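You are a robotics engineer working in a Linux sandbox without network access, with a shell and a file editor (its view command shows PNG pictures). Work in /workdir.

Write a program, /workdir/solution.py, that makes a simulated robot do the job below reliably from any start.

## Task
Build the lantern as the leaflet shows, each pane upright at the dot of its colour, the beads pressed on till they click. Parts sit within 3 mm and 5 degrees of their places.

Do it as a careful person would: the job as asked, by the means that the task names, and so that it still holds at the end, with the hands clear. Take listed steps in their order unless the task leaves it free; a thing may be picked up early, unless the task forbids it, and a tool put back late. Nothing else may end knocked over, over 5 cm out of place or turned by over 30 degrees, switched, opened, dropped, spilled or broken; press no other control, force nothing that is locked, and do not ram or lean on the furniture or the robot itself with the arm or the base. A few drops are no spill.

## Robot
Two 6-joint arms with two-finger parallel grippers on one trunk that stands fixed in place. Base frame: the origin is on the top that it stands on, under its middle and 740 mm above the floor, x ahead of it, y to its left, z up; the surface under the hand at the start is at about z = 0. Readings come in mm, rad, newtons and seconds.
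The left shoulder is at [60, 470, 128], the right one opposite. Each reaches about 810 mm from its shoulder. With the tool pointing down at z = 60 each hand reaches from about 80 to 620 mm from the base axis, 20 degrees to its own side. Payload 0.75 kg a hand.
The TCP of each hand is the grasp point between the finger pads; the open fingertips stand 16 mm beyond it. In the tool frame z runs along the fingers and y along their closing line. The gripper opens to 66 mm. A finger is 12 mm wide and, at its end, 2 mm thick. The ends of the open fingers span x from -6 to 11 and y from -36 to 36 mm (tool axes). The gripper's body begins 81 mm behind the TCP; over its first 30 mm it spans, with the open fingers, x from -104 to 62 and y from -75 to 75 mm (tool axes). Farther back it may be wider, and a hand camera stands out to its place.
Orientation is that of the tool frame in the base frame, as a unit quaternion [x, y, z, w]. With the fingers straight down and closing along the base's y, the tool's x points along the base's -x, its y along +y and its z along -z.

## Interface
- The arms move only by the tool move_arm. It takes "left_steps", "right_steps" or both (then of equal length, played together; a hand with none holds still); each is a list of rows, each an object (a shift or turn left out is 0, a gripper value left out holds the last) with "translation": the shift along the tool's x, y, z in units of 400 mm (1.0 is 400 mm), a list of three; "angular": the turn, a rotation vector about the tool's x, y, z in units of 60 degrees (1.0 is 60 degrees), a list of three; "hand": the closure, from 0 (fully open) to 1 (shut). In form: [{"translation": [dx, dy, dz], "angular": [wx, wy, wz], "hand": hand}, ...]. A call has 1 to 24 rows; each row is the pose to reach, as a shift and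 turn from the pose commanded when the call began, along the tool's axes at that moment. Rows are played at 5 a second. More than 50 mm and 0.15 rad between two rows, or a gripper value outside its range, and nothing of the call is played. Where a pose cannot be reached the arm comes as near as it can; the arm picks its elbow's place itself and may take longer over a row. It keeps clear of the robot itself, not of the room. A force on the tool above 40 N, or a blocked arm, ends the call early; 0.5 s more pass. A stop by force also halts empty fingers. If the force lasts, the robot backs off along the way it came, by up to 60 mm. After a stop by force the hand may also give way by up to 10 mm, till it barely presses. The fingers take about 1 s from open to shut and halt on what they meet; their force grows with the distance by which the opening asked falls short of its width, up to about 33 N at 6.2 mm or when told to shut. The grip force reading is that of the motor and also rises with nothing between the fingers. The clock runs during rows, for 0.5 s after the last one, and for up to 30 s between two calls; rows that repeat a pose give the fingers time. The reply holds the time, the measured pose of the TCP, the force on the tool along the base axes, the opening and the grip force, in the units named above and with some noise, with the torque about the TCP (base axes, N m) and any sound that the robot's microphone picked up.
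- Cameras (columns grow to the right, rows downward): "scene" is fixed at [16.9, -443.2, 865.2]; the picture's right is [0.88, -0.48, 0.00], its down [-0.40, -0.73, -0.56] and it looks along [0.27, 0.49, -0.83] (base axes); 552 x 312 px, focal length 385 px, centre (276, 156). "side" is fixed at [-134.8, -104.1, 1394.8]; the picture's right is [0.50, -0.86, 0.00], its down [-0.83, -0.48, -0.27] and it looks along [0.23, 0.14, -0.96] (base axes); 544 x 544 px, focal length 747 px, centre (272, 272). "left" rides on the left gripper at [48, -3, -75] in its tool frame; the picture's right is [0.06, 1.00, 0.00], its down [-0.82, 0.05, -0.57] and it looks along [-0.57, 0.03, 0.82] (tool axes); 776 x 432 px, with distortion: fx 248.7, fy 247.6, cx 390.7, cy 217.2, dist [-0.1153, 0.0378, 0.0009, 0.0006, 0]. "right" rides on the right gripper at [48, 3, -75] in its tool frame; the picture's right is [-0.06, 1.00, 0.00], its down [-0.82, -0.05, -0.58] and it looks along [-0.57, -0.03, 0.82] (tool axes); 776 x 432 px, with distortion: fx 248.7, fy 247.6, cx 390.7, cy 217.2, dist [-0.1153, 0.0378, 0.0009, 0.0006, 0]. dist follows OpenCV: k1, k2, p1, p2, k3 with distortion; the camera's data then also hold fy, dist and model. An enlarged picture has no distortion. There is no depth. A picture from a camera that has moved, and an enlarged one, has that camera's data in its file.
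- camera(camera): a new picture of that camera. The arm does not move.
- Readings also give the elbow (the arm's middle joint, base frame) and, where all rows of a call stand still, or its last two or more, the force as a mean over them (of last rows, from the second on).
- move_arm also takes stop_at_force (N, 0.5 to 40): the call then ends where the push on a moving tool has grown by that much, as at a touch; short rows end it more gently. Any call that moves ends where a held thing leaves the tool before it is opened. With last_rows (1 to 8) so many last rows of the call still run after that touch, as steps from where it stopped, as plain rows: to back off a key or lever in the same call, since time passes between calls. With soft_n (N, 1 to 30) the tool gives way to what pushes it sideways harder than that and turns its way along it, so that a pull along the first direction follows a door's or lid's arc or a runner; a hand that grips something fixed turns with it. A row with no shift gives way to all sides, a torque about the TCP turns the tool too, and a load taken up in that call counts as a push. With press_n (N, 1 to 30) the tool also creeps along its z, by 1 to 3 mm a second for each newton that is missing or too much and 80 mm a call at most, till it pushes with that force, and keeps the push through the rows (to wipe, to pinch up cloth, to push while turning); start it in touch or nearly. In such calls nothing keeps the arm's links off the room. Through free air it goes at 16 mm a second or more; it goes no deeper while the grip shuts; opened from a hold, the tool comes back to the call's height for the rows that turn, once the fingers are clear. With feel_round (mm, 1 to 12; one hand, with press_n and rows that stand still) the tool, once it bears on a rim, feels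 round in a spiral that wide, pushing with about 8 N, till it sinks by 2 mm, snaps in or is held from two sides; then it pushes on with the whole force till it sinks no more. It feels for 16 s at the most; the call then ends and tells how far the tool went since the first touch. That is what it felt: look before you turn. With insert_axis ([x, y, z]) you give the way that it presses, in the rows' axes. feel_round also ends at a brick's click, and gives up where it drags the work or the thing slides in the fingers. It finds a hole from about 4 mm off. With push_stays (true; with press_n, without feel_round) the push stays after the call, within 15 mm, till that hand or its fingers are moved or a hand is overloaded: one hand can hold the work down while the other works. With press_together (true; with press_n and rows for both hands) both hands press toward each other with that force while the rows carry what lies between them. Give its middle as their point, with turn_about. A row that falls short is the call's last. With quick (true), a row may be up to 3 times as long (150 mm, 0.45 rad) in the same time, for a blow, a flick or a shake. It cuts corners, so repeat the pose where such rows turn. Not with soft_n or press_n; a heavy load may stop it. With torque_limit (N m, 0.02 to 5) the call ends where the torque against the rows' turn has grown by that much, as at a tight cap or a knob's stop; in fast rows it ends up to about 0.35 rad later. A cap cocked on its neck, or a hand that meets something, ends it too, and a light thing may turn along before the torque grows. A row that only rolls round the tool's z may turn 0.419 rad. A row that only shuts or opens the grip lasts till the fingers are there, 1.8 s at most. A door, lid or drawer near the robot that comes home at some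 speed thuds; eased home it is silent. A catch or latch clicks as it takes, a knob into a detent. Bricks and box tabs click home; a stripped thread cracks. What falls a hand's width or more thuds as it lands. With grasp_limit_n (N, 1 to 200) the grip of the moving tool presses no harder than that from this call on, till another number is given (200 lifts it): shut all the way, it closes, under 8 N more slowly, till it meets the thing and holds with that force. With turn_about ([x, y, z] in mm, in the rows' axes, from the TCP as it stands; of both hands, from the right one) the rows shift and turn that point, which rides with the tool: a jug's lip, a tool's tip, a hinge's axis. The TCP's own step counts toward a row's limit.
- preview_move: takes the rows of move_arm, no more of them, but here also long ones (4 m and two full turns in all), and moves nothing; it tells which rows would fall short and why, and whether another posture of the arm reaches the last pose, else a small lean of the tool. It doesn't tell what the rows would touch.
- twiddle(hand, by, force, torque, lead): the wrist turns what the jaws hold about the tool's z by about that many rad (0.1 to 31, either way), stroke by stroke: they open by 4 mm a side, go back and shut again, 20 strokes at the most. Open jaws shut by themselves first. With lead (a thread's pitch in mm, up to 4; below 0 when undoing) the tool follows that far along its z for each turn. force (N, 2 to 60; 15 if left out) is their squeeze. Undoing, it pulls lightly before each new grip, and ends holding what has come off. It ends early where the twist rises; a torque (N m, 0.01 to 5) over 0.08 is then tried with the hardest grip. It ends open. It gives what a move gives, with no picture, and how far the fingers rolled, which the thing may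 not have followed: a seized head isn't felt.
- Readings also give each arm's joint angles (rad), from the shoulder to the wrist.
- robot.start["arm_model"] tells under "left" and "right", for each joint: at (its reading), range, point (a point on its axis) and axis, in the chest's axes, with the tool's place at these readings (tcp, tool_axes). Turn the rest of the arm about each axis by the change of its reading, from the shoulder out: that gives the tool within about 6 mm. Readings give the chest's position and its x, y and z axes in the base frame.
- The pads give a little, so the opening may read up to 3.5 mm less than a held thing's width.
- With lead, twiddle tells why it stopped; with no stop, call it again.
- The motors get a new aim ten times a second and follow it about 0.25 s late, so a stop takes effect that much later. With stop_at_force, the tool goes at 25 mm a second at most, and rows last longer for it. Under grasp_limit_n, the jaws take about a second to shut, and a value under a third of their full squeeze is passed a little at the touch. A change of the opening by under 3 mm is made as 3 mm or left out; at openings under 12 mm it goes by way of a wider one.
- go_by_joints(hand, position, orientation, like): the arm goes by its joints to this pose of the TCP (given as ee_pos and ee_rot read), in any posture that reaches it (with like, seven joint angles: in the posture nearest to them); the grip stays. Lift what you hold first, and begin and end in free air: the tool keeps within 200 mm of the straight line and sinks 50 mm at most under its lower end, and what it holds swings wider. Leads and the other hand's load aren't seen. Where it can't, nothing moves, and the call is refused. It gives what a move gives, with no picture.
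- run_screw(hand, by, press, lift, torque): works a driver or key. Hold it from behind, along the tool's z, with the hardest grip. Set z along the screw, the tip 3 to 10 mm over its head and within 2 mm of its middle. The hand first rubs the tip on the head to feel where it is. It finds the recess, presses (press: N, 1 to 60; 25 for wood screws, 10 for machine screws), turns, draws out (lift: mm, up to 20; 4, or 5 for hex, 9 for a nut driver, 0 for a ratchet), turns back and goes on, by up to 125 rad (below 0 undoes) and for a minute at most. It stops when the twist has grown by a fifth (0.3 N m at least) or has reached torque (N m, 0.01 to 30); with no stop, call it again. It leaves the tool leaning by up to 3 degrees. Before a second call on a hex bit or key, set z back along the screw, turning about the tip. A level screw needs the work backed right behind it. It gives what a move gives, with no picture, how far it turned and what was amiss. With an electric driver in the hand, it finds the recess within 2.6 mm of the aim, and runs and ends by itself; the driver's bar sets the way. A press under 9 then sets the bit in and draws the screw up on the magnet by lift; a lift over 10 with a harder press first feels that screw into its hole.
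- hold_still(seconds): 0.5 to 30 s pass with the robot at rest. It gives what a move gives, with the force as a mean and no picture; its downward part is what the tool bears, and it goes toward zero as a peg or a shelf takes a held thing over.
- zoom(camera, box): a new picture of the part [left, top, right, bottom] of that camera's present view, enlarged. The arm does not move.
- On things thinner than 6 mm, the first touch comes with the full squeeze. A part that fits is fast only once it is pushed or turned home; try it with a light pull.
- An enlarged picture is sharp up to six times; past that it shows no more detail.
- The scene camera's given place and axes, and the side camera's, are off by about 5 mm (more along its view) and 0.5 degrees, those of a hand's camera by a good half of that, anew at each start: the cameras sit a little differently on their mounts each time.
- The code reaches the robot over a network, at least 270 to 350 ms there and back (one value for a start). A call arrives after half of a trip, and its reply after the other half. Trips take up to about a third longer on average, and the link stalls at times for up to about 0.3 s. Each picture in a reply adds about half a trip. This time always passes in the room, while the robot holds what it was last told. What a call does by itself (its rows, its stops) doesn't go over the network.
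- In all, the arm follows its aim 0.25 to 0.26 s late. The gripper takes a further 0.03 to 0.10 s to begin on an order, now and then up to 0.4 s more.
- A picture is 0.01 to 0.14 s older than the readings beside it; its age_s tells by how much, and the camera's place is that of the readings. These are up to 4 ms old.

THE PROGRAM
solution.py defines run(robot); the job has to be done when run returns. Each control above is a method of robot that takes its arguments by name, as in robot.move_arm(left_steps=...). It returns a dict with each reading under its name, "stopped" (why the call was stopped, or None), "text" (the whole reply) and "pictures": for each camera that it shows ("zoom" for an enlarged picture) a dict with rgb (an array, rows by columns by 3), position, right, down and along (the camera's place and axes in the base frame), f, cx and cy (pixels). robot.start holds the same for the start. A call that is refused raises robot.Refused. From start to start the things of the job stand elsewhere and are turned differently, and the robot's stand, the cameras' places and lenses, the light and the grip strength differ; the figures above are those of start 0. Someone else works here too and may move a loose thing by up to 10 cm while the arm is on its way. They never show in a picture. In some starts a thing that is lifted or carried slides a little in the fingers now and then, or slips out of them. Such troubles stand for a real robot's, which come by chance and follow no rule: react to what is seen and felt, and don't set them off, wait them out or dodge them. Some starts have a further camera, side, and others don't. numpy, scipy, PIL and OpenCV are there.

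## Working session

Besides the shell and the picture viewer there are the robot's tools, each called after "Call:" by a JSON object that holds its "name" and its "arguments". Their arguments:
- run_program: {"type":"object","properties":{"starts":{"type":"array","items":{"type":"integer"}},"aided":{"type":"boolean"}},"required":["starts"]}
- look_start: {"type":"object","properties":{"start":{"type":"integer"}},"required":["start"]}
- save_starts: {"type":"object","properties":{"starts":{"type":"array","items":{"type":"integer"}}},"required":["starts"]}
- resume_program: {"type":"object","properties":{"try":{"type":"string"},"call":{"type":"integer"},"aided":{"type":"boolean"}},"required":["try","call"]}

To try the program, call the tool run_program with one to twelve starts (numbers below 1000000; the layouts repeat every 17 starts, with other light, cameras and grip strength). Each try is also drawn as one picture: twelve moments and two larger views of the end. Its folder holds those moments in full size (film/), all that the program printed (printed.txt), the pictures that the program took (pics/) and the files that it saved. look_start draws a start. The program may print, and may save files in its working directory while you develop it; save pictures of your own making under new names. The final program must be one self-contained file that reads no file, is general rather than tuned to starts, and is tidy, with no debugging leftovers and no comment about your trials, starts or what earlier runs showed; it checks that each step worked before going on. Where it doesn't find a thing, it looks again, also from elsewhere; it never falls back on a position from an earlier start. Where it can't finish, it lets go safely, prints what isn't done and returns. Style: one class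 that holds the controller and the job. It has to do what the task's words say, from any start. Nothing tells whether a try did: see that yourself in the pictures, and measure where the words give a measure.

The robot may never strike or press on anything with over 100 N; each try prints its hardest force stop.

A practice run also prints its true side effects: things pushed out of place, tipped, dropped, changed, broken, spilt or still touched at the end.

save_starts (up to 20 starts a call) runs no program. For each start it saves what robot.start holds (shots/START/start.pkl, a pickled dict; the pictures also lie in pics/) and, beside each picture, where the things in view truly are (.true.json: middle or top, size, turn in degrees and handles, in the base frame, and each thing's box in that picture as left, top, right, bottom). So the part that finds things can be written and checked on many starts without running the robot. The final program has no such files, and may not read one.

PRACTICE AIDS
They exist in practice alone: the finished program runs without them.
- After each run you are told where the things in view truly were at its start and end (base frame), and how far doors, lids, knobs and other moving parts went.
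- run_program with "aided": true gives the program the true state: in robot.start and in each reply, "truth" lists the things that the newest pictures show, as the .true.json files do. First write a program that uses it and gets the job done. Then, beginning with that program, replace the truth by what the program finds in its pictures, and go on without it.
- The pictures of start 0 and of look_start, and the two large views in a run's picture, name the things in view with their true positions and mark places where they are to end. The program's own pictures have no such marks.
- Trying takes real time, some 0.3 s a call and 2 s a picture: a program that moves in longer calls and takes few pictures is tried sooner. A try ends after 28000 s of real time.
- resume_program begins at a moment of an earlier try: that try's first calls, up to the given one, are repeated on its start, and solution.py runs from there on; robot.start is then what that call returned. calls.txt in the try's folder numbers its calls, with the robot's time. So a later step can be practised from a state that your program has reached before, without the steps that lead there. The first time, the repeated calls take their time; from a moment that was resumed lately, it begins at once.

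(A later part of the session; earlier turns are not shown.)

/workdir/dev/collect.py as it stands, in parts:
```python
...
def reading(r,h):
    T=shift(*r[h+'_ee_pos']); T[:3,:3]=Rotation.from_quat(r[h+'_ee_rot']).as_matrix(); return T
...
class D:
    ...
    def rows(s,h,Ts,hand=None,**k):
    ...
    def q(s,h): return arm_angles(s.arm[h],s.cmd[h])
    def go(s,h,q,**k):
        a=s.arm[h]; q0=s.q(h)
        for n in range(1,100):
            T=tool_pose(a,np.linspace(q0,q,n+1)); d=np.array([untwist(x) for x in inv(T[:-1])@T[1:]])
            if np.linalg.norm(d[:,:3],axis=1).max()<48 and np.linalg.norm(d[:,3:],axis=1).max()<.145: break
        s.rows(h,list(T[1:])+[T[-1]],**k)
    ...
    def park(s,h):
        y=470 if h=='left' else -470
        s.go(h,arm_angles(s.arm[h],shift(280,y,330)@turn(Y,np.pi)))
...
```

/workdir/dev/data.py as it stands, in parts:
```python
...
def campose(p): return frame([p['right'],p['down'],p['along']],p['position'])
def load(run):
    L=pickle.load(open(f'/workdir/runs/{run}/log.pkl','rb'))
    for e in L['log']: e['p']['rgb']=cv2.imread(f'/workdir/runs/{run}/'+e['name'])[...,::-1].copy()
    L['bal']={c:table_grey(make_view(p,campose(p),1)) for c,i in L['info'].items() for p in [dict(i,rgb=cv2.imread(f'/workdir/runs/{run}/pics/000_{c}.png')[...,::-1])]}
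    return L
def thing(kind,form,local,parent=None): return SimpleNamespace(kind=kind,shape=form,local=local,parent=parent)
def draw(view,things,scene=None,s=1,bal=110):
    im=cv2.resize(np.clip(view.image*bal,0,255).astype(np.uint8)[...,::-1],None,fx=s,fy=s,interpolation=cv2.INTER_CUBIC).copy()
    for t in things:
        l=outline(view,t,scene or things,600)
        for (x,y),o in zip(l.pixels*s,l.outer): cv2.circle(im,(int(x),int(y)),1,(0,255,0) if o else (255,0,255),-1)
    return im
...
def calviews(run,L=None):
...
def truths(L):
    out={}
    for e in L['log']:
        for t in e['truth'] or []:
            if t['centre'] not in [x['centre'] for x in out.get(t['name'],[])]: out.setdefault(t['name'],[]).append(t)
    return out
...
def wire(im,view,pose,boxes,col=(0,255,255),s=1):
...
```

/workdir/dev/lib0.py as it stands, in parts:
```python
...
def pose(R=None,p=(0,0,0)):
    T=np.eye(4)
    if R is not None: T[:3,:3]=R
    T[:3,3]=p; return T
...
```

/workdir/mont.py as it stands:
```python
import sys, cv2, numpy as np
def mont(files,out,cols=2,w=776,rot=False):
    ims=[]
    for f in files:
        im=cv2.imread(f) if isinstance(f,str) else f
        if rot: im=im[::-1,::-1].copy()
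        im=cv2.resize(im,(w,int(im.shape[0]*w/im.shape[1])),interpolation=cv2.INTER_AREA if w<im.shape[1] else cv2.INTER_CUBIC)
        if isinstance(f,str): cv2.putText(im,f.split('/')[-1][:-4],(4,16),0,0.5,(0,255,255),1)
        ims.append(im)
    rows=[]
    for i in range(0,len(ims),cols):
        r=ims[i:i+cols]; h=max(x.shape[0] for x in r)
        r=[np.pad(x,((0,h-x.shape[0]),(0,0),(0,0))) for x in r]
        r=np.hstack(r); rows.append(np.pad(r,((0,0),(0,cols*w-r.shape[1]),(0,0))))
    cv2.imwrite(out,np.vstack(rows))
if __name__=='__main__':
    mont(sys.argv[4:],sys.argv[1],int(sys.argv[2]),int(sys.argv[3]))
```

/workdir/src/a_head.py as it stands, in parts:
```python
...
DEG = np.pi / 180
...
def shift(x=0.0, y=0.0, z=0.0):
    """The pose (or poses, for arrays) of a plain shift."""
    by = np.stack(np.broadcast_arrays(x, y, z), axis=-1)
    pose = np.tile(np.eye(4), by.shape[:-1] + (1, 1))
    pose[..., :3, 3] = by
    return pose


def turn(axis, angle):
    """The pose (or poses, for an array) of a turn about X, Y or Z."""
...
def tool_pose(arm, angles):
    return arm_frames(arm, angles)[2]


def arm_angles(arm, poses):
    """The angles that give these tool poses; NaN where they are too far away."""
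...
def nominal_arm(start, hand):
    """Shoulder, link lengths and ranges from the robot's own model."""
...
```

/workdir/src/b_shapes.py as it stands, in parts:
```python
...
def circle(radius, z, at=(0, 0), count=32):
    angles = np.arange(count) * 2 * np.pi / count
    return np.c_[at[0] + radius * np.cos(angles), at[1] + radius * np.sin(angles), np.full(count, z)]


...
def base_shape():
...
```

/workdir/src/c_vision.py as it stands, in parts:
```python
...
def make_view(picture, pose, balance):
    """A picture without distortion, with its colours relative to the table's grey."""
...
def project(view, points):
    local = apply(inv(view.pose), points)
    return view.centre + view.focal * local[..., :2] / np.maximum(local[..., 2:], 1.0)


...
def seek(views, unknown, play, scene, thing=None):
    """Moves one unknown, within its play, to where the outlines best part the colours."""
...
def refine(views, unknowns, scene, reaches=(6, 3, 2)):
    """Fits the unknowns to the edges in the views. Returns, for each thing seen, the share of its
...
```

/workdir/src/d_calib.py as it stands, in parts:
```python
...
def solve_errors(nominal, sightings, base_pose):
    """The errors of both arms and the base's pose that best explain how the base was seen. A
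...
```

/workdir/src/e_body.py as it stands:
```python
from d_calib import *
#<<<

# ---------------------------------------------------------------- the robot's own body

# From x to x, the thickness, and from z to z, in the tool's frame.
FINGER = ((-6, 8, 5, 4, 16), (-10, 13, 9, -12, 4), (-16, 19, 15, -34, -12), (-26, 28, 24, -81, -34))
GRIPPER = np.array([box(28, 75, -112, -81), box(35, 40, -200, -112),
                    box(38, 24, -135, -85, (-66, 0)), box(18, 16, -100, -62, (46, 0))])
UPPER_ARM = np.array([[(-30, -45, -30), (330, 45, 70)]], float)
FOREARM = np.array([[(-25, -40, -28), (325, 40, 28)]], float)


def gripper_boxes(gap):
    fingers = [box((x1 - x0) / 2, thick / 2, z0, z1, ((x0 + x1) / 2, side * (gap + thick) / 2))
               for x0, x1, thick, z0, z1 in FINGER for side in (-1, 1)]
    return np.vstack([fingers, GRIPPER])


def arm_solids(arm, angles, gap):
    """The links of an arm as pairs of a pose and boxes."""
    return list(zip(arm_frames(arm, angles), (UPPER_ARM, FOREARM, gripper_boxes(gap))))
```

```bash
cd /workdir; cat >> dev/data.py <<'E'
def calibrate(run,L):
    nom={h:nominal_arm(L['start'],h) for h in HANDS}
    for h in HANDS: nom[h].camera=L['he'][h]
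    b0=truths(L)['lantern base'][0]; b=thing('base',base_shape(),shift(*b0['centre'][:2])@turn(Z,b0['yaw']*DEG)); S=[]; play=np.array([6,6,6,.055,.055,.055])
    for e in L['log']:
        if e['tag']!='cal': continue
        h=e['cam']; v=make_view(e['p'],campose(e['p']),L['bal'][h]); q=arm_angles(nom[h],v.pose@inv(nom[h].camera))
        v.robot=arm_solids(nom[h],q,e['gap'][h])[2:] if 0 else []
        seek([v],v,play,[b],b); seek([v],v,play*[1,1,1,.3,.3,.5],[b],b); sh=refine([v],[(v,2*play),(b,np.zeros(6))],[b])
        if sh and sh[id(b)][0]>.5: S.append((h,q,inv(v.pose)@b.local))
    err,bp,mis=solve_errors(nom,S,b.local); print(len(S),mis,bp[:2,3],{h:err[h][:6]*1000 for h in HANDS})
    pickle.dump((nom,err,bp),open(f'/workdir/runs/{run}/cal.pkl','wb'))
E
cat > /tmp/t9.py <<'E'
import sys; sys.path.insert(0,'/workdir/dev')
from data import *
from mont import mont
run='011_start3'; L=load(run); calibrate(run,L); L,V,bp=calviews(run,L); ims=[]
for v in V:
    if v.e['tag'] in('grip','tip','own'):
        im=draw(v,[],bal=260); wire(im,v,v.frames['right'][2],gripper_boxes(v.e['gap']['right'])); ims.append(im); print(v.e['gap'])
mont(ims[:12],'m1.png',3,660)
nom,err,bp=pickle.load(open(f'runs/{run}/cal.pkl','rb'))
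D={h:[] for h in HANDS}
for m in L['moves']:
    if m=='sync': print('sync'); continue
    h,T,n,r=m; R=shift(*r[h+'_ee_pos']); R[:3,:3]=Rotation.from_quat(r[h+'_ee_rot']).as_matrix()
    D[h].append(arm_angles(nom[h],R)-arm_angles(nom[h],T))
for h in HANDS: print(np.round(np.array(D[h])*1000).astype(int).T)
E
python3 /tmp/t9.py
```

```text
16 [0.39 0.24 0.15 4.85 0.3  0.2  0.38 0.38 0.23 0.37 0.11 0.21 0.25 0.11 0.19 0.37] [182.17  46.7 ] {'left': array([  2.19,   3.99,  -3.14, -14.26,  10.5 , -28.02]), 'right': array([ -3.71,   0.93,  -9.46,  31.03,  -8.73, -72.71])}
{'left': 66.0, 'right': 66.0}
{'left': 66.0, 'right': 66.0}
{'left': 66.0, 'right': 66.0}
{'left': 66.0, 'right': 66.0}
{'left': 66.0, 'right': 66.0}
{'left': 66.0, 'right': 66.0}
{'left': 66.0, 'right': 24.2}
{'left': 66.0, 'right': 24.2}
{'left': 66.0, 'right': 24.2}
{'left': 66.0, 'right': 24.2}
{'left': 66.0, 'right': 24.2}
{'left': 66.0, 'right': 24.2}
{'left': 66.0, 'right': 0.0}
{'left': 66.0, 'right': 0.0}
{'left': 66.0, 'right': 0.0}
sync
sync
[[ -2  29  -1   6  -8   8  11  -6   4  -2   5   3  -5   4]
 [ -3   0 -12 -12 -11 -10 -16  -2   0 -25 -10   0   1  -3]
 [-10 -12  -1  -4  -4 -11   1  -5 -26  -3   0  -4 -18   0]
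 [  0 -23   7  -8   8  -4  -8   8  -3   0   6  -8  -2  16]
 [ -3 -10  11   2  -5   0   6   2  -9   4   8   9  -1   2]
 [  0  23   4  -3 -11  -7   0  -7  -5  -3   4   4   7 -11]]
[[  0 -11  -4  -1  -6  -2 -12   7   2   2  -2   1 -10  -1   1   1   2   2   1   1   0   1   1   1   1]
 [ -2  -3  -5  -9 -19  -6 -22  -4  -3 -15  -9  -9  -2   1  -5  -6 -12 -12 -12 -12 -11 -12 -13 -12 -13]
 [ -1 -12 -19 -17  -4 -21   3 -19 -25  -5 -15  -5  -5 -19 -19 -17  -8  -8  -8  -8  -9  -9  -7  -8  -8]
 [  1  10  -8  -9   6   4  12  -7  -6  -5  -1  -3  15   4   0   0  -2  -2   3   3  -1  -3  -5   0  -2]
 [  2  -1   5   4   3  -5   6   1  -4   2   2   1   9  -2   1   2   2   2   2   2  -1   0   2  -2   0]
 [ -2  -7   8   6 -10  -5 -13  -5  -6  -5  -2   5 -18  -5  -5  -5  -4  -4   0   0   7   8   9  -5  -2]]
```

View /workdir/m1.png

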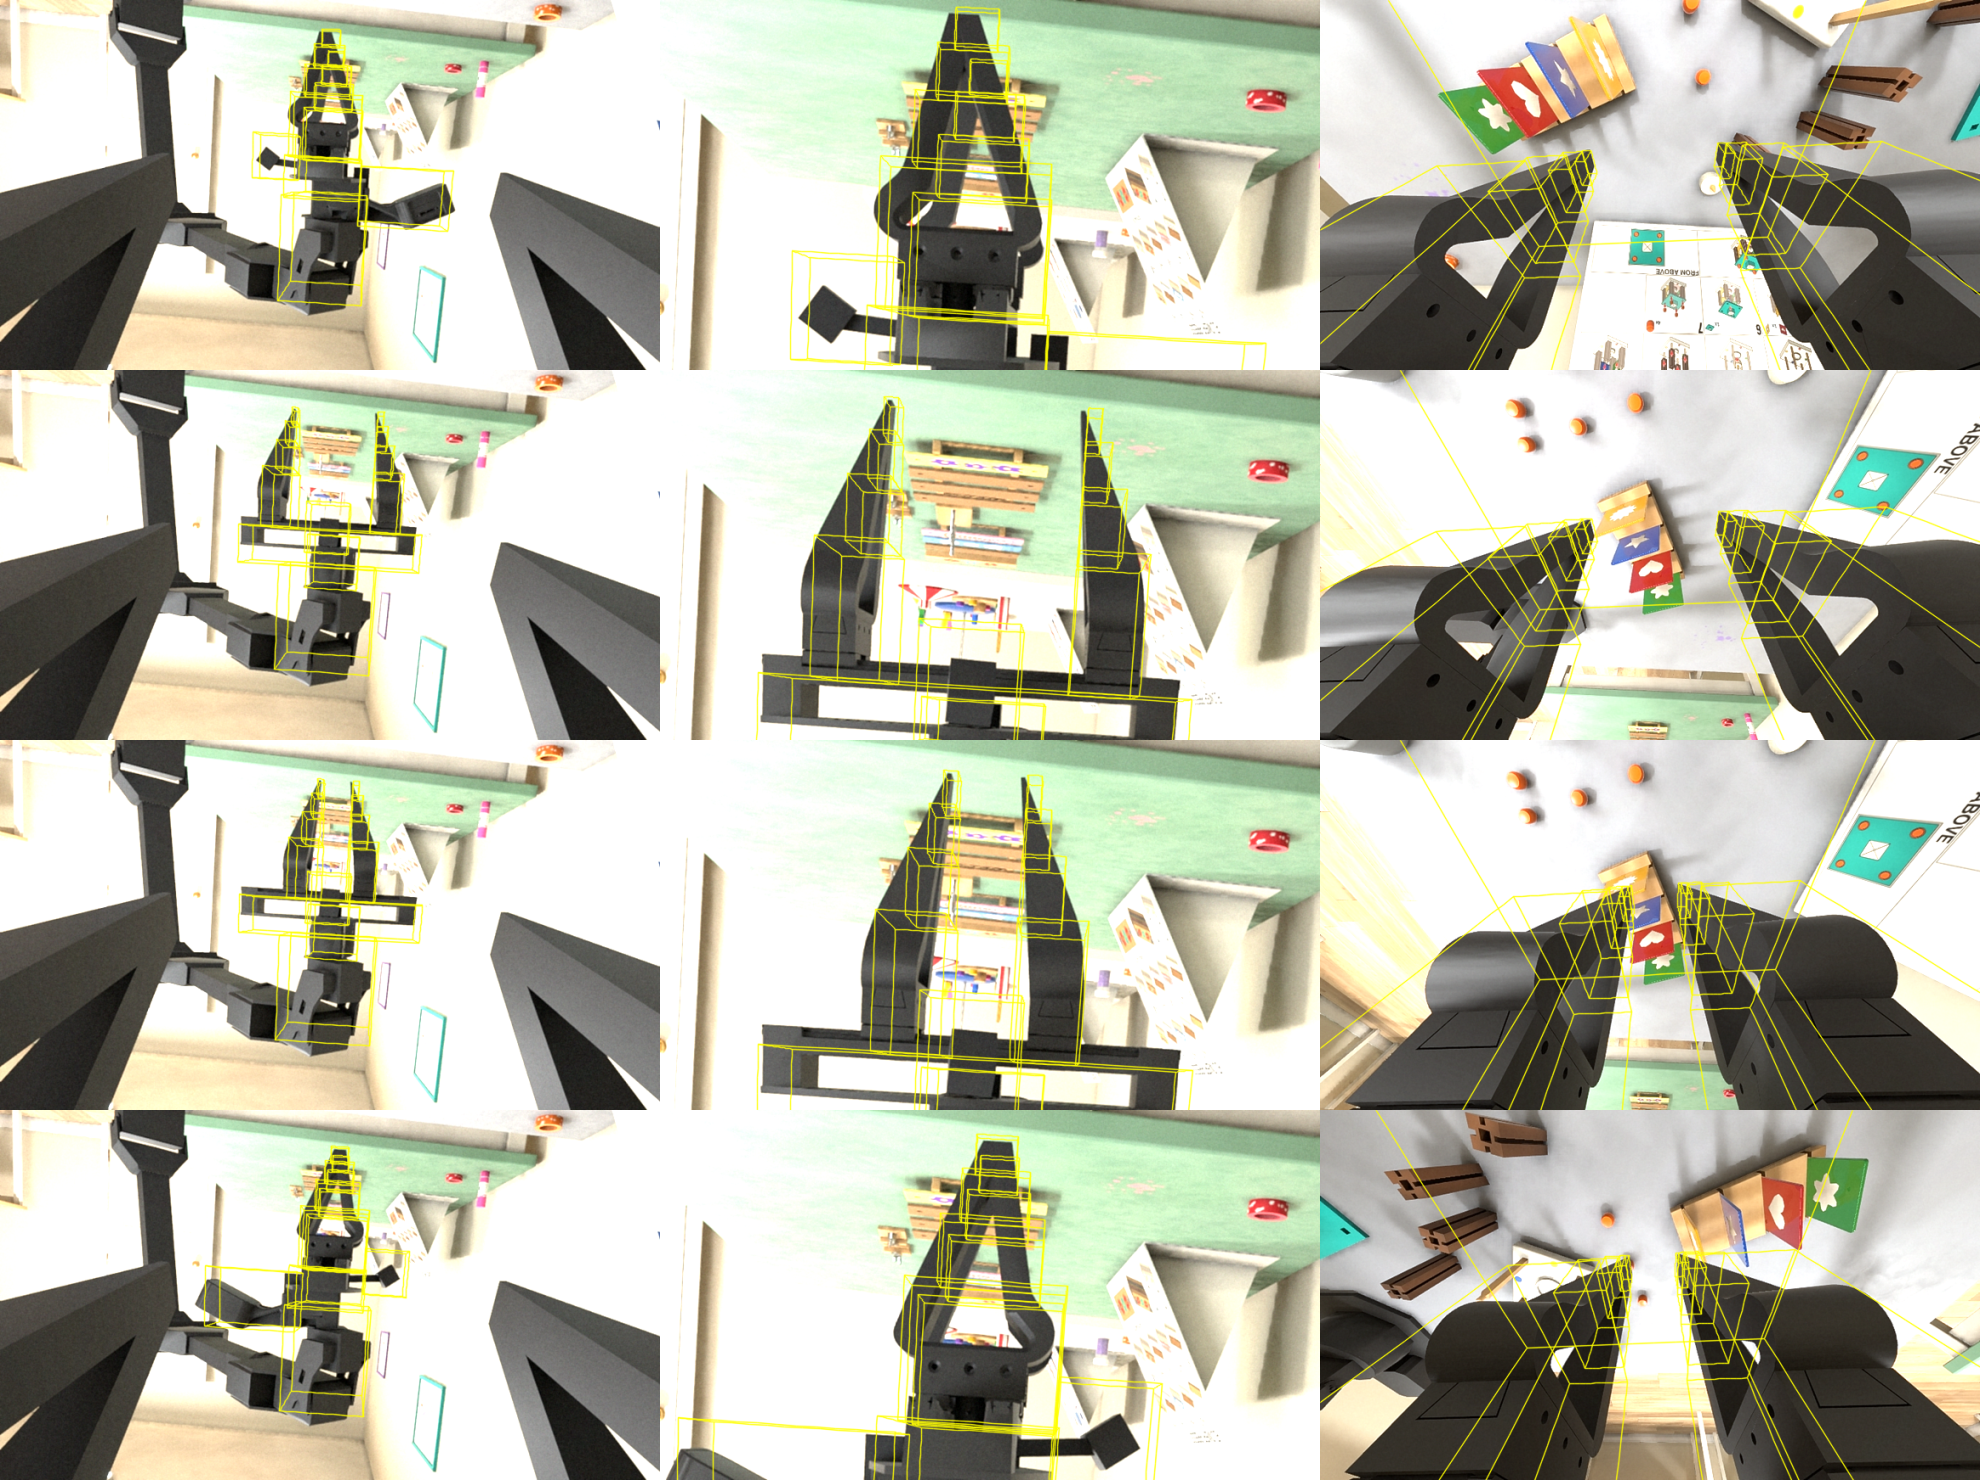

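```bash
cd /workdir; cat > /tmp/t10.py <<'E'
import sys; sys.path.insert(0,'/workdir/dev')
from data import *
from mont import mont
L,V,bp=calviews('011_start3'); ims=[]
for v in V:
    if v.e['tag'] in('mast','wide'):
        im=draw(v,[],bal=200); print(v.pose[:3,3])
        for z in (0,50,100,200,300,400,500):
            for x in(0,-100,-200):
                p=project(v,np.array([x,0,z])); cv2.circle(im,p.astype(int),2,(0,0,255) if x==0 else (255,0,0),-1)
        cv2.polylines(im,[project(v,circle(50,0)).astype(np.int32)],True,(0,255,0))
        if v.e['tag']=='wide':
            for h in HANDS:
                for p,b in zip(v.frames[h],(UPPER_ARM,FOREARM)): wire(im,v,p,b)
        ims.append(im)
mont(ims,'m1.png',3,660)
E
python3 /tmp/t10.py
```

```text
[-219.3 -537.3  610.4]
[ 72.96 282.41 261.44]
[ 26.65 341.08 309.43]
[  75.03 -280.93  259.69]
[  30.17 -338.84  308.45]
```

View /workdir/m1.png

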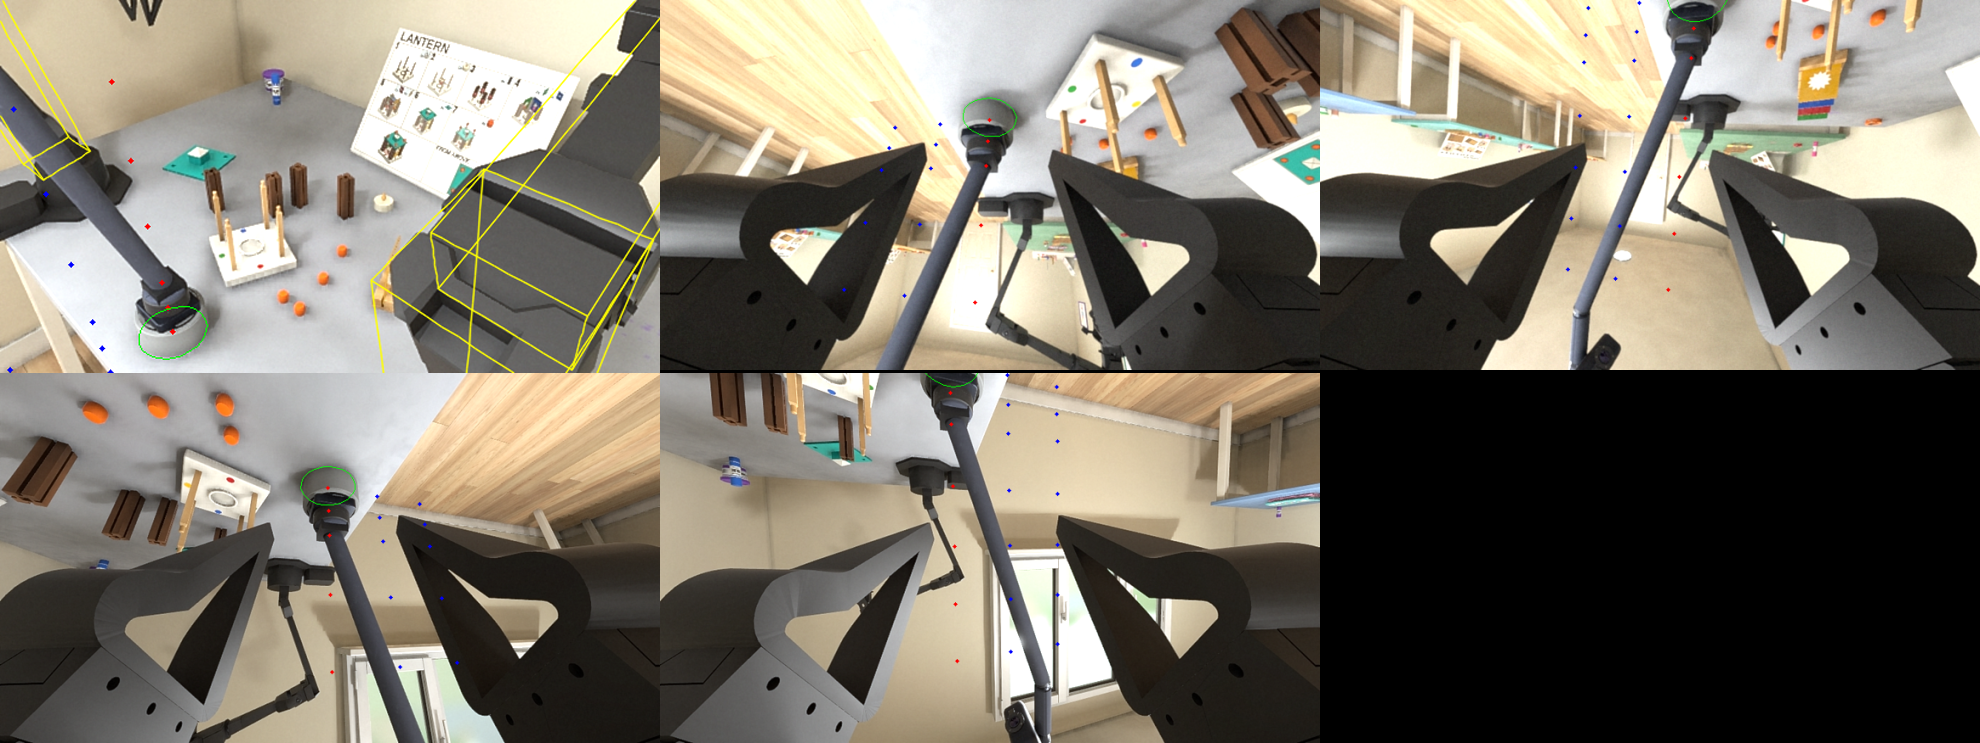

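```bash
cd /workdir; cat > solution.py <<'E'
import sys; sys.path.insert(0,'/workdir/dev')
from collect import *
def run(robot):
    d=D(robot); h='right'; a=d.arm[h]; out=[]; rng=np.random.default_rng(1); s=int(os.getcwd().split('start')[-1])
    d.go('left',d.q('left')+[0,.3,0,0,0,0]); d.park('left')
    T0=shift(250,-20,215)@turn(Z,67*DEG)@turn(Y,np.pi-15*DEG); q0=arm_angles(a,T0); d.go(h,q0)
    def step(tag,dqs,**k):
        d.rows(h,[tool_pose(a,q0+np.array(dq)/1000) for dq in dqs],**k); out.append((tag,np.array(dqs[-1],float),reading(d.r,h),d.r['time']))
    A=np.array([9,20,16,18,18,18.]); z=np.zeros(6)
    V={'slow':[A*(-1)**(k//2)*(1-(k//2)/11) for k in range(24)],'fast':[1.5*A*(-1)**k*(1-k/23) for k in range(24)],'short':[1.5*A*(-1)**k*(1-k/11) for k in range(12)],'big':[2.5*A*(-1)**k*(1-k/23) for k in range(24)]}
    name=list(V)[s%4]
    for i in range(14):
        o=rng.choice([-1,1],6)*rng.uniform(20,35,6)
        step('none',[o,o,o*.7,o*.4,o*.2,z,z])
        step(name,V[name])
        if i%2: step('down',[z+np.array([0,-k,0,0,0,0]) for k in (12,16,20,24,28)])
    pickle.dump((T0,q0,out,a),open('out.pkl','wb'))
E
```

```text
(no output)
```

Call:
{"name": "run_program", "arguments": {"starts": [0,1,2,3]}}

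```text
start 0: the program ran to its end; ended at 131 s after 38 calls; force stops 0; side effects: none; picture: runs/012_start0/film.png
truly, at the start (base frame, mm): lantern base middle [320.0, 52.0, 62.0], turned 156.0 degrees; battery tea light middle [261.0, 355.0, 18.0], turned 102.0 degrees; grooved post middle [165.0, 96.0, 45.0], turned -75.0 degrees; grooved post middle [85.0, 229.0, 45.0], turned 174.0 degrees; grooved post middle [268.0, 280.0, 45.0], turned 59.0 degrees; grooved post middle [344.0, 208.0, 45.0], turned -125.0 degrees; lantern pane middle [238.0, -161.0, 51.0], turned -5.0 degrees; lantern pane middle [228.0, -263.0, 51.0], turned -5.0 degrees; lantern pane middle [242.0, -114.0, 51.0], turned -5.0 degrees; lantern pane middle [233.0, -214.0, 51.0], turned -5.0 degrees; lantern roof middle [357.0, 515.0, 21.0], turned 36.0 degrees; cap bead middle [140.0, 6.0, 9.0], turned -158.0 degrees; cap bead middle [86.0, -159.0, 9.0], turned -105.0 degrees; cap bead middle [124.0, -33.0, 9.0], turned -102.0 degrees; cap bead middle [193.0, -39.0, 9.0], turned -4.0 degrees; slotted block middle [235.0, -187.0, 11.0], turned -95.0 degrees
truly, at the end (base frame, mm): lantern base middle [320.0, 52.0, 62.0], turned 156.0 degrees; battery tea light middle [261.0, 355.0, 18.0], turned 102.0 degrees; grooved post middle [165.0, 96.0, 45.0], turned -75.0 degrees; grooved post middle [85.0, 229.0, 45.0], turned 174.0 degrees; grooved post middle [268.0, 280.0, 45.0], turned 59.0 degrees; grooved post middle [344.0, 208.0, 45.0], turned -125.0 degrees; lantern pane middle [238.0, -161.0, 51.0], turned -5.0 degrees; lantern pane middle [228.0, -263.0, 51.0], turned -5.0 degrees; lantern pane middle [242.0, -114.0, 51.0], turned -5.0 degrees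; lantern pane middle [233.0, -214.0, 51.0], turned -5.0 degrees; lantern roof middle [357.0, 515.0, 21.0], turned 36.0 degrees; cap bead middle [140.0, 6.0, 9.0], turned -158.0 degrees; cap bead middle [86.0, -159.0, 9.0], turned -105.0 degrees; cap bead middle [124.0, -33.0, 9.0], turned -102.0 degrees; cap bead middle [193.0, -39.0, 9.0], turned -4.0 degrees; slotted block middle [235.0, -187.0, 11.0], turned -95.0 degrees

start 1: the program ran to its end; ended at 132 s after 38 calls; force stops 0; side effects: none; picture: runs/012_start1/film.png
truly, at the start (base frame, mm): lantern base middle [370.0, -48.0, 62.0], turned 165.0 degrees; battery tea light middle [104.0, 27.0, 18.0], turned 174.0 degrees; grooved post middle [157.0, -27.0, 45.0], turned 104.0 degrees; grooved post middle [331.0, 222.0, 45.0], turned 179.0 degrees; grooved post middle [99.0, 82.0, 45.0], turned 111.0 degrees; grooved post middle [225.0, 111.0, 45.0], turned -28.0 degrees; lantern pane middle [368.0, -238.0, 51.0], turned -23.0 degrees; lantern pane middle [328.0, -333.0, 51.0], turned -23.0 degrees; lantern pane middle [386.0, -194.0, 51.0], turned -23.0 degrees; lantern pane middle [347.0, -287.0, 51.0], turned -23.0 degrees; lantern roof middle [535.0, 275.0, 21.0], turned 175.0 degrees; cap bead middle [54.0, -143.0, 9.0], turned 136.0 degrees; cap bead middle [129.0, -117.0, 9.0], turned -74.0 degrees; cap bead middle [266.0, -127.0, 9.0], turned 50.0 degrees; cap bead middle [161.0, -252.0, 9.0], turned 68.0 degrees; slotted block middle [358.0, -262.0, 11.0], turned -113.0 degrees
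truly, at the end (base frame, mm): lantern base middle [370.0, -48.0, 62.0], turned 165.0 degrees; battery tea light middle [104.0, 27.0, 18.0], turned 174.0 degrees; grooved post middle [157.0, -27.0, 45.0], turned 104.0 degrees; grooved post middle [331.0, 222.0, 45.0], turned 179.0 degrees; grooved post middle [99.0, 82.0, 45.0], turned 111.0 degrees; grooved post middle [225.0, 111.0, 45.0], turned -28.0 degrees; lantern pane middle [368.0, -238.0, 51.0], turned -23.0 degrees; lantern pane middle [328.0, -333.0, 51.0], turned -23.0 degrees; lantern pane middle [386.0, -194.0, 51.0], turned -23.0 degrees; lantern pane middle [347.0, -287.0, 51.0], turned -23.0 degrees; lantern roof middle [535.0, 275.0, 21.0], turned 175.0 degrees; cap bead middle [54.0, -143.0, 9.0], turned 136.0 degrees; cap bead middle [129.0, -117.0, 9.0], turned -74.0 degrees; cap bead middle [266.0, -127.0, 9.0], turned 50.0 degrees; cap bead middle [161.0, -252.0, 9.0], turned 68.0 degrees; slotted block middle [358.0, -262.0, 11.0], turned -113.0 degrees

start 2: the program ran to its end; ended at 97 s after 38 calls; force stops 0; side effects: none; picture: runs/012_start2/film.png
truly, at the start (base frame, mm): lantern base middle [346.0, 185.0, 62.0], turned -177.0 degrees; battery tea light middle [455.0, 366.0, 18.0], turned 64.0 degrees; grooved post middle [258.0, 88.0, 45.0], turned 135.0 degrees; grooved post middle [504.0, 421.0, 45.0], turned 97.0 degrees; grooved post middle [241.0, 28.0, 45.0], turned 179.0 degrees; grooved post middle [495.0, 485.0, 45.0], turned 166.0 degrees; lantern pane middle [380.0, -91.0, 51.0], turned -6.0 degrees; lantern pane middle [369.0, -193.0, 51.0], turned -6.0 degrees; lantern pane middle [385.0, -44.0, 51.0], turned -6.0 degrees; lantern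 pane middle [374.0, -144.0, 51.0], turned -6.0 degrees; lantern roof middle [323.0, 397.0, 21.0], turned -68.0 degrees; cap bead middle [288.0, -113.0, 9.0], turned 63.0 degrees; cap bead middle [86.0, 43.0, 9.0], turned -101.0 degrees; cap bead middle [284.0, 32.0, 9.0], turned 15.0 degrees; cap bead middle [232.0, -54.0, 9.0], turned -145.0 degrees; slotted block middle [377.0, -117.0, 11.0], turned -96.0 degrees
truly, at the end (base frame, mm): lantern base middle [346.0, 185.0, 62.0], turned -177.0 degrees; battery tea light middle [455.0, 366.0, 18.0], turned 64.0 degrees; grooved post middle [258.0, 88.0, 45.0], turned 135.0 degrees; grooved post middle [504.0, 421.0, 45.0], turned 97.0 degrees; grooved post middle [241.0, 28.0, 45.0], turned 179.0 degrees; grooved post middle [495.0, 485.0, 45.0], turned 166.0 degrees; lantern pane middle [380.0, -91.0, 51.0], turned -6.0 degrees; lantern pane middle [369.0, -193.0, 51.0], turned -6.0 degrees; lantern pane middle [385.0, -44.0, 51.0], turned -6.0 degrees; lantern pane middle [374.0, -144.0, 51.0], turned -6.0 degrees; lantern roof middle [323.0, 397.0, 21.0], turned -68.0 degrees; cap bead middle [288.0, -113.0, 9.0], turned 63.0 degrees; cap bead middle [86.0, 43.0, 9.0], turned -101.0 degrees; cap bead middle [284.0, 32.0, 9.0], turned 15.0 degrees; cap bead middle [232.0, -54.0, 9.0], turned -145.0 degrees; slotted block middle [377.0, -117.0, 11.0], turned -96.0 degrees

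start 3: the program crashed; ended at 11 s after 5 calls; force stops 0; side effects: none; picture: runs/012_start3/film.png
truly, at the start (base frame, mm): lantern base middle [187.0, 47.0, 62.0], turned -23.0 degrees; battery tea light middle [464.0, -26.0, 18.0], turned 8.0 degrees; grooved post middle [354.0, 102.0, 45.0], turned 95.0 degrees; grooved post middle [390.0, 9.0, 45.0], turned 165.0 degrees; grooved post middle [229.0, 210.0, 45.0], turned 80.0 degrees; grooved post middle [300.0, 112.0, 45.0], turned 71.0 degrees; lantern pane middle [303.0, -229.0, 51.0], turned 23.0 degrees; lantern pane middle [343.0, -324.0, 51.0], turned 23.0 degrees; lantern pane middle [284.0, -186.0, 51.0], turned 23.0 degrees; lantern pane middle [323.0, -278.0, 51.0], turned 23.0 degrees; lantern roof middle [308.0, 387.0, 21.0], turned 109.0 degrees; cap bead middle [154.0, -111.0, 9.0], turned 81.0 degrees; cap bead middle [154.0, -73.0, 9.0], turned 61.0 degrees; cap bead middle [300.0, -65.0, 9.0], turned -166.0 degrees; cap bead middle [227.0, -90.0, 9.0], turned 134.0 degrees; slotted block middle [313.0, -254.0, 11.0], turned -67.0 degrees
truly, at the end (base frame, mm): lantern base middle [187.0, 47.0, 62.0], turned -23.0 degrees; battery tea light middle [464.0, -26.0, 18.0], turned 8.0 degrees; grooved post middle [354.0, 102.0, 45.0], turned 95.0 degrees; grooved post middle [390.0, 9.0, 45.0], turned 165.0 degrees; grooved post middle [229.0, 210.0, 45.0], turned 80.0 degrees; grooved post middle [300.0, 112.0, 45.0], turned 71.0 degrees; lantern pane middle [303.0, -229.0, 51.0], turned 23.0 degrees; lantern pane middle [343.0, -324.0, 51.0], turned 23.0 degrees; lantern pane middle [284.0, -186.0, 51.0], turned 23.0 degrees; lantern pane middle [323.0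, -278.0, 51.0], turned 23.0 degrees; lantern roof middle [308.0, 387.0, 21.0], turned 109.0 degrees; cap bead middle [154.0, -111.0, 9.0], turned 81.0 degrees; cap bead middle [154.0, -73.0, 9.0], turned 61.0 degrees; cap bead middle [300.0, -65.0, 9.0], turned -166.0 degrees; cap bead middle [227.0, -90.0, 9.0], turned 134.0 degrees; slotted block middle [313.0, -254.0, 11.0], turned -67.0 degrees
Traceback (most recent call last):
  File "solution.py", line 15, in run
    step(name,V[name])
    ~~~~^^^^^^^^^^^^^^
  File "solution.py", line 8, in step
    d.rows(h,[tool_pose(a,q0+np.array(dq)/1000) for dq in dqs],**k); out.append((tag,np.array(dqs[-1],float),reading(d.r,h),d.r['time']))
    ~~~~~~^^^^^^^^^^^^^^^^^^^^^^^^^^^^^^^^^^^^^^^^^^^^^^^^^^^^^^^^^
  File "/workdir/dev/collect.py", line 18, in rows
    s.r=s.robot.move_arm(**{h+'_steps':rows},**k); s.cmd[h]=T.copy()
        ~~~~~~~~~~~~~~~~^^^^^^^^^^^^^^^^^^^^^^^^^
Refused: row 2 steps farther than a row can; nothing moved
```

```bash
cd /workdir; cat > /tmp/t11.py <<'E'
import sys; sys.path.insert(0,'/workdir/dev')
from data import *
for s in range(3):
    T0,q0,out,a=pickle.load(open(f'runs/012_start{s}/out.pkl','rb'))
    for tag in dict.fromkeys(o[0] for o in out):
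        R=np.array([o[2] for o in out if o[0]==tag]); q=(arm_angles(a,R)-q0)*1000; p=(R[:,:3,3]-T0[:3,3])@turn(Z,67*DEG)[:3,:3]
        print(s,tag,'q mean',q.mean(0).round(1),'sd',q.std(0).round(1),'rad/tan/z mean',p.mean(0),'sd',p.std(0))
    Rs=[o[2] for o in out]
    print([((Rs[i]-Rs[i-1])[:3,3]@turn(Z,67*DEG)[:3,:3]).round(1).tolist() for i,o in enumerate(out) if o[0]=='down'])
E
python3 /tmp/t11.py
```

```text
0 none q mean [-0.3 -6.6  3.4 -7.4  1.8  0.9] sd [ 5.6 12.3  6.6  3.8  5.6  5.1] rad/tan/z mean [ 0.82 -1.57 -2.11] sd [1.85 2.39 5.61]
0 slow q mean [ 2.1 -5.2  1.2 -5.3  2.8 -0.2] sd [1.8 3.6 3.2 1.9 4.2 2.3] rad/tan/z mean [ 0.13 -0.02 -2.26] sd [0.88 0.91 1.44]
0 down q mean [  2.4 -22.2  -0.1  -6.5   0.2  -0.2] sd [2.1 1.7 2.  2.2 2.6 2. ] rad/tan/z mean [  1.74  -0.08 -10.89] sd [0.4  1.17 1.  ]
[[1.3, -0.1, -10.0], [2.4, -0.2, -7.4], [2.1, 0.2, -8.3], [-0.3, 0.1, -10.1], [2.1, 0.0, -7.7], [1.9, -0.2, -8.4], [3.2, -0.1, -9.8]]
1 none q mean [  0.3 -12.1   3.  -13.1   4.8   1.7] sd [ 6.2 11.4  8.8  2.8  4.5  7.1] rad/tan/z mean [ 0.62 -2.4  -5.07] sd [1.52 2.69 6.13]
1 fast q mean [  2.5 -13.6   1.4 -12.8   7.2   4.6] sd [1.6 3.4 3.8 1.8 3.8 2.1] rad/tan/z mean [ 0.01 -1.27 -6.49] sd [1.01 0.95 1.66]
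1 down q mean [  3.  -28.2   1.3 -11.9   2.2   3.2] sd [1.2 3.4 2.3 1.3 4.5 1.5] rad/tan/z mean [  2.08  -0.81 -13.46] sd [0.49 0.75 1.29]
[[1.7, -0.1, -4.7], [1.5, 0.4, -2.4], [1.1, 0.2, -10.2], [1.9, 0.6, -9.0], [3.2, 0.1, -10.7], [1.1, 0.2, -4.3], [2.0, 0.1, -6.6]]
2 none q mean [-1.7  2.2 -5.5 -1.5 -1.6 -0.5] sd [ 5.5 12.6  6.6  3.2  6.4  7.5] rad/tan/z mean [-0.95 -1.13 -0.75] sd [1.68 2.44 5.66]
2 short q mean [ 1.3  3.3 -6.3 -0.7  1.4 -0.1] sd [1.5 3.  4.6 1.8 5.2 2.1] rad/tan/z mean [-1.75  0.51 -0.69] sd [0.88 0.84 1.02]
2 down q mean [  0.6 -14.8  -7.4   0.2  -1.6  -1.2] sd [1.1 3.3 3.4 0.8 4.3 1.3] rad/tan/z mean [ 0.1   0.34 -9.76] sd [0.74 0.59 1.32]
[[0.9, 0.5, -8.9], [1.5, -0.7, -9.3], [2.7, -0.2, -10.2], [1.0, -0.0, -8.6], [1.7, -1.0, -8.7], [2.9, 0.4, -6.5], [1.7, -0.0, -10.6]]
```

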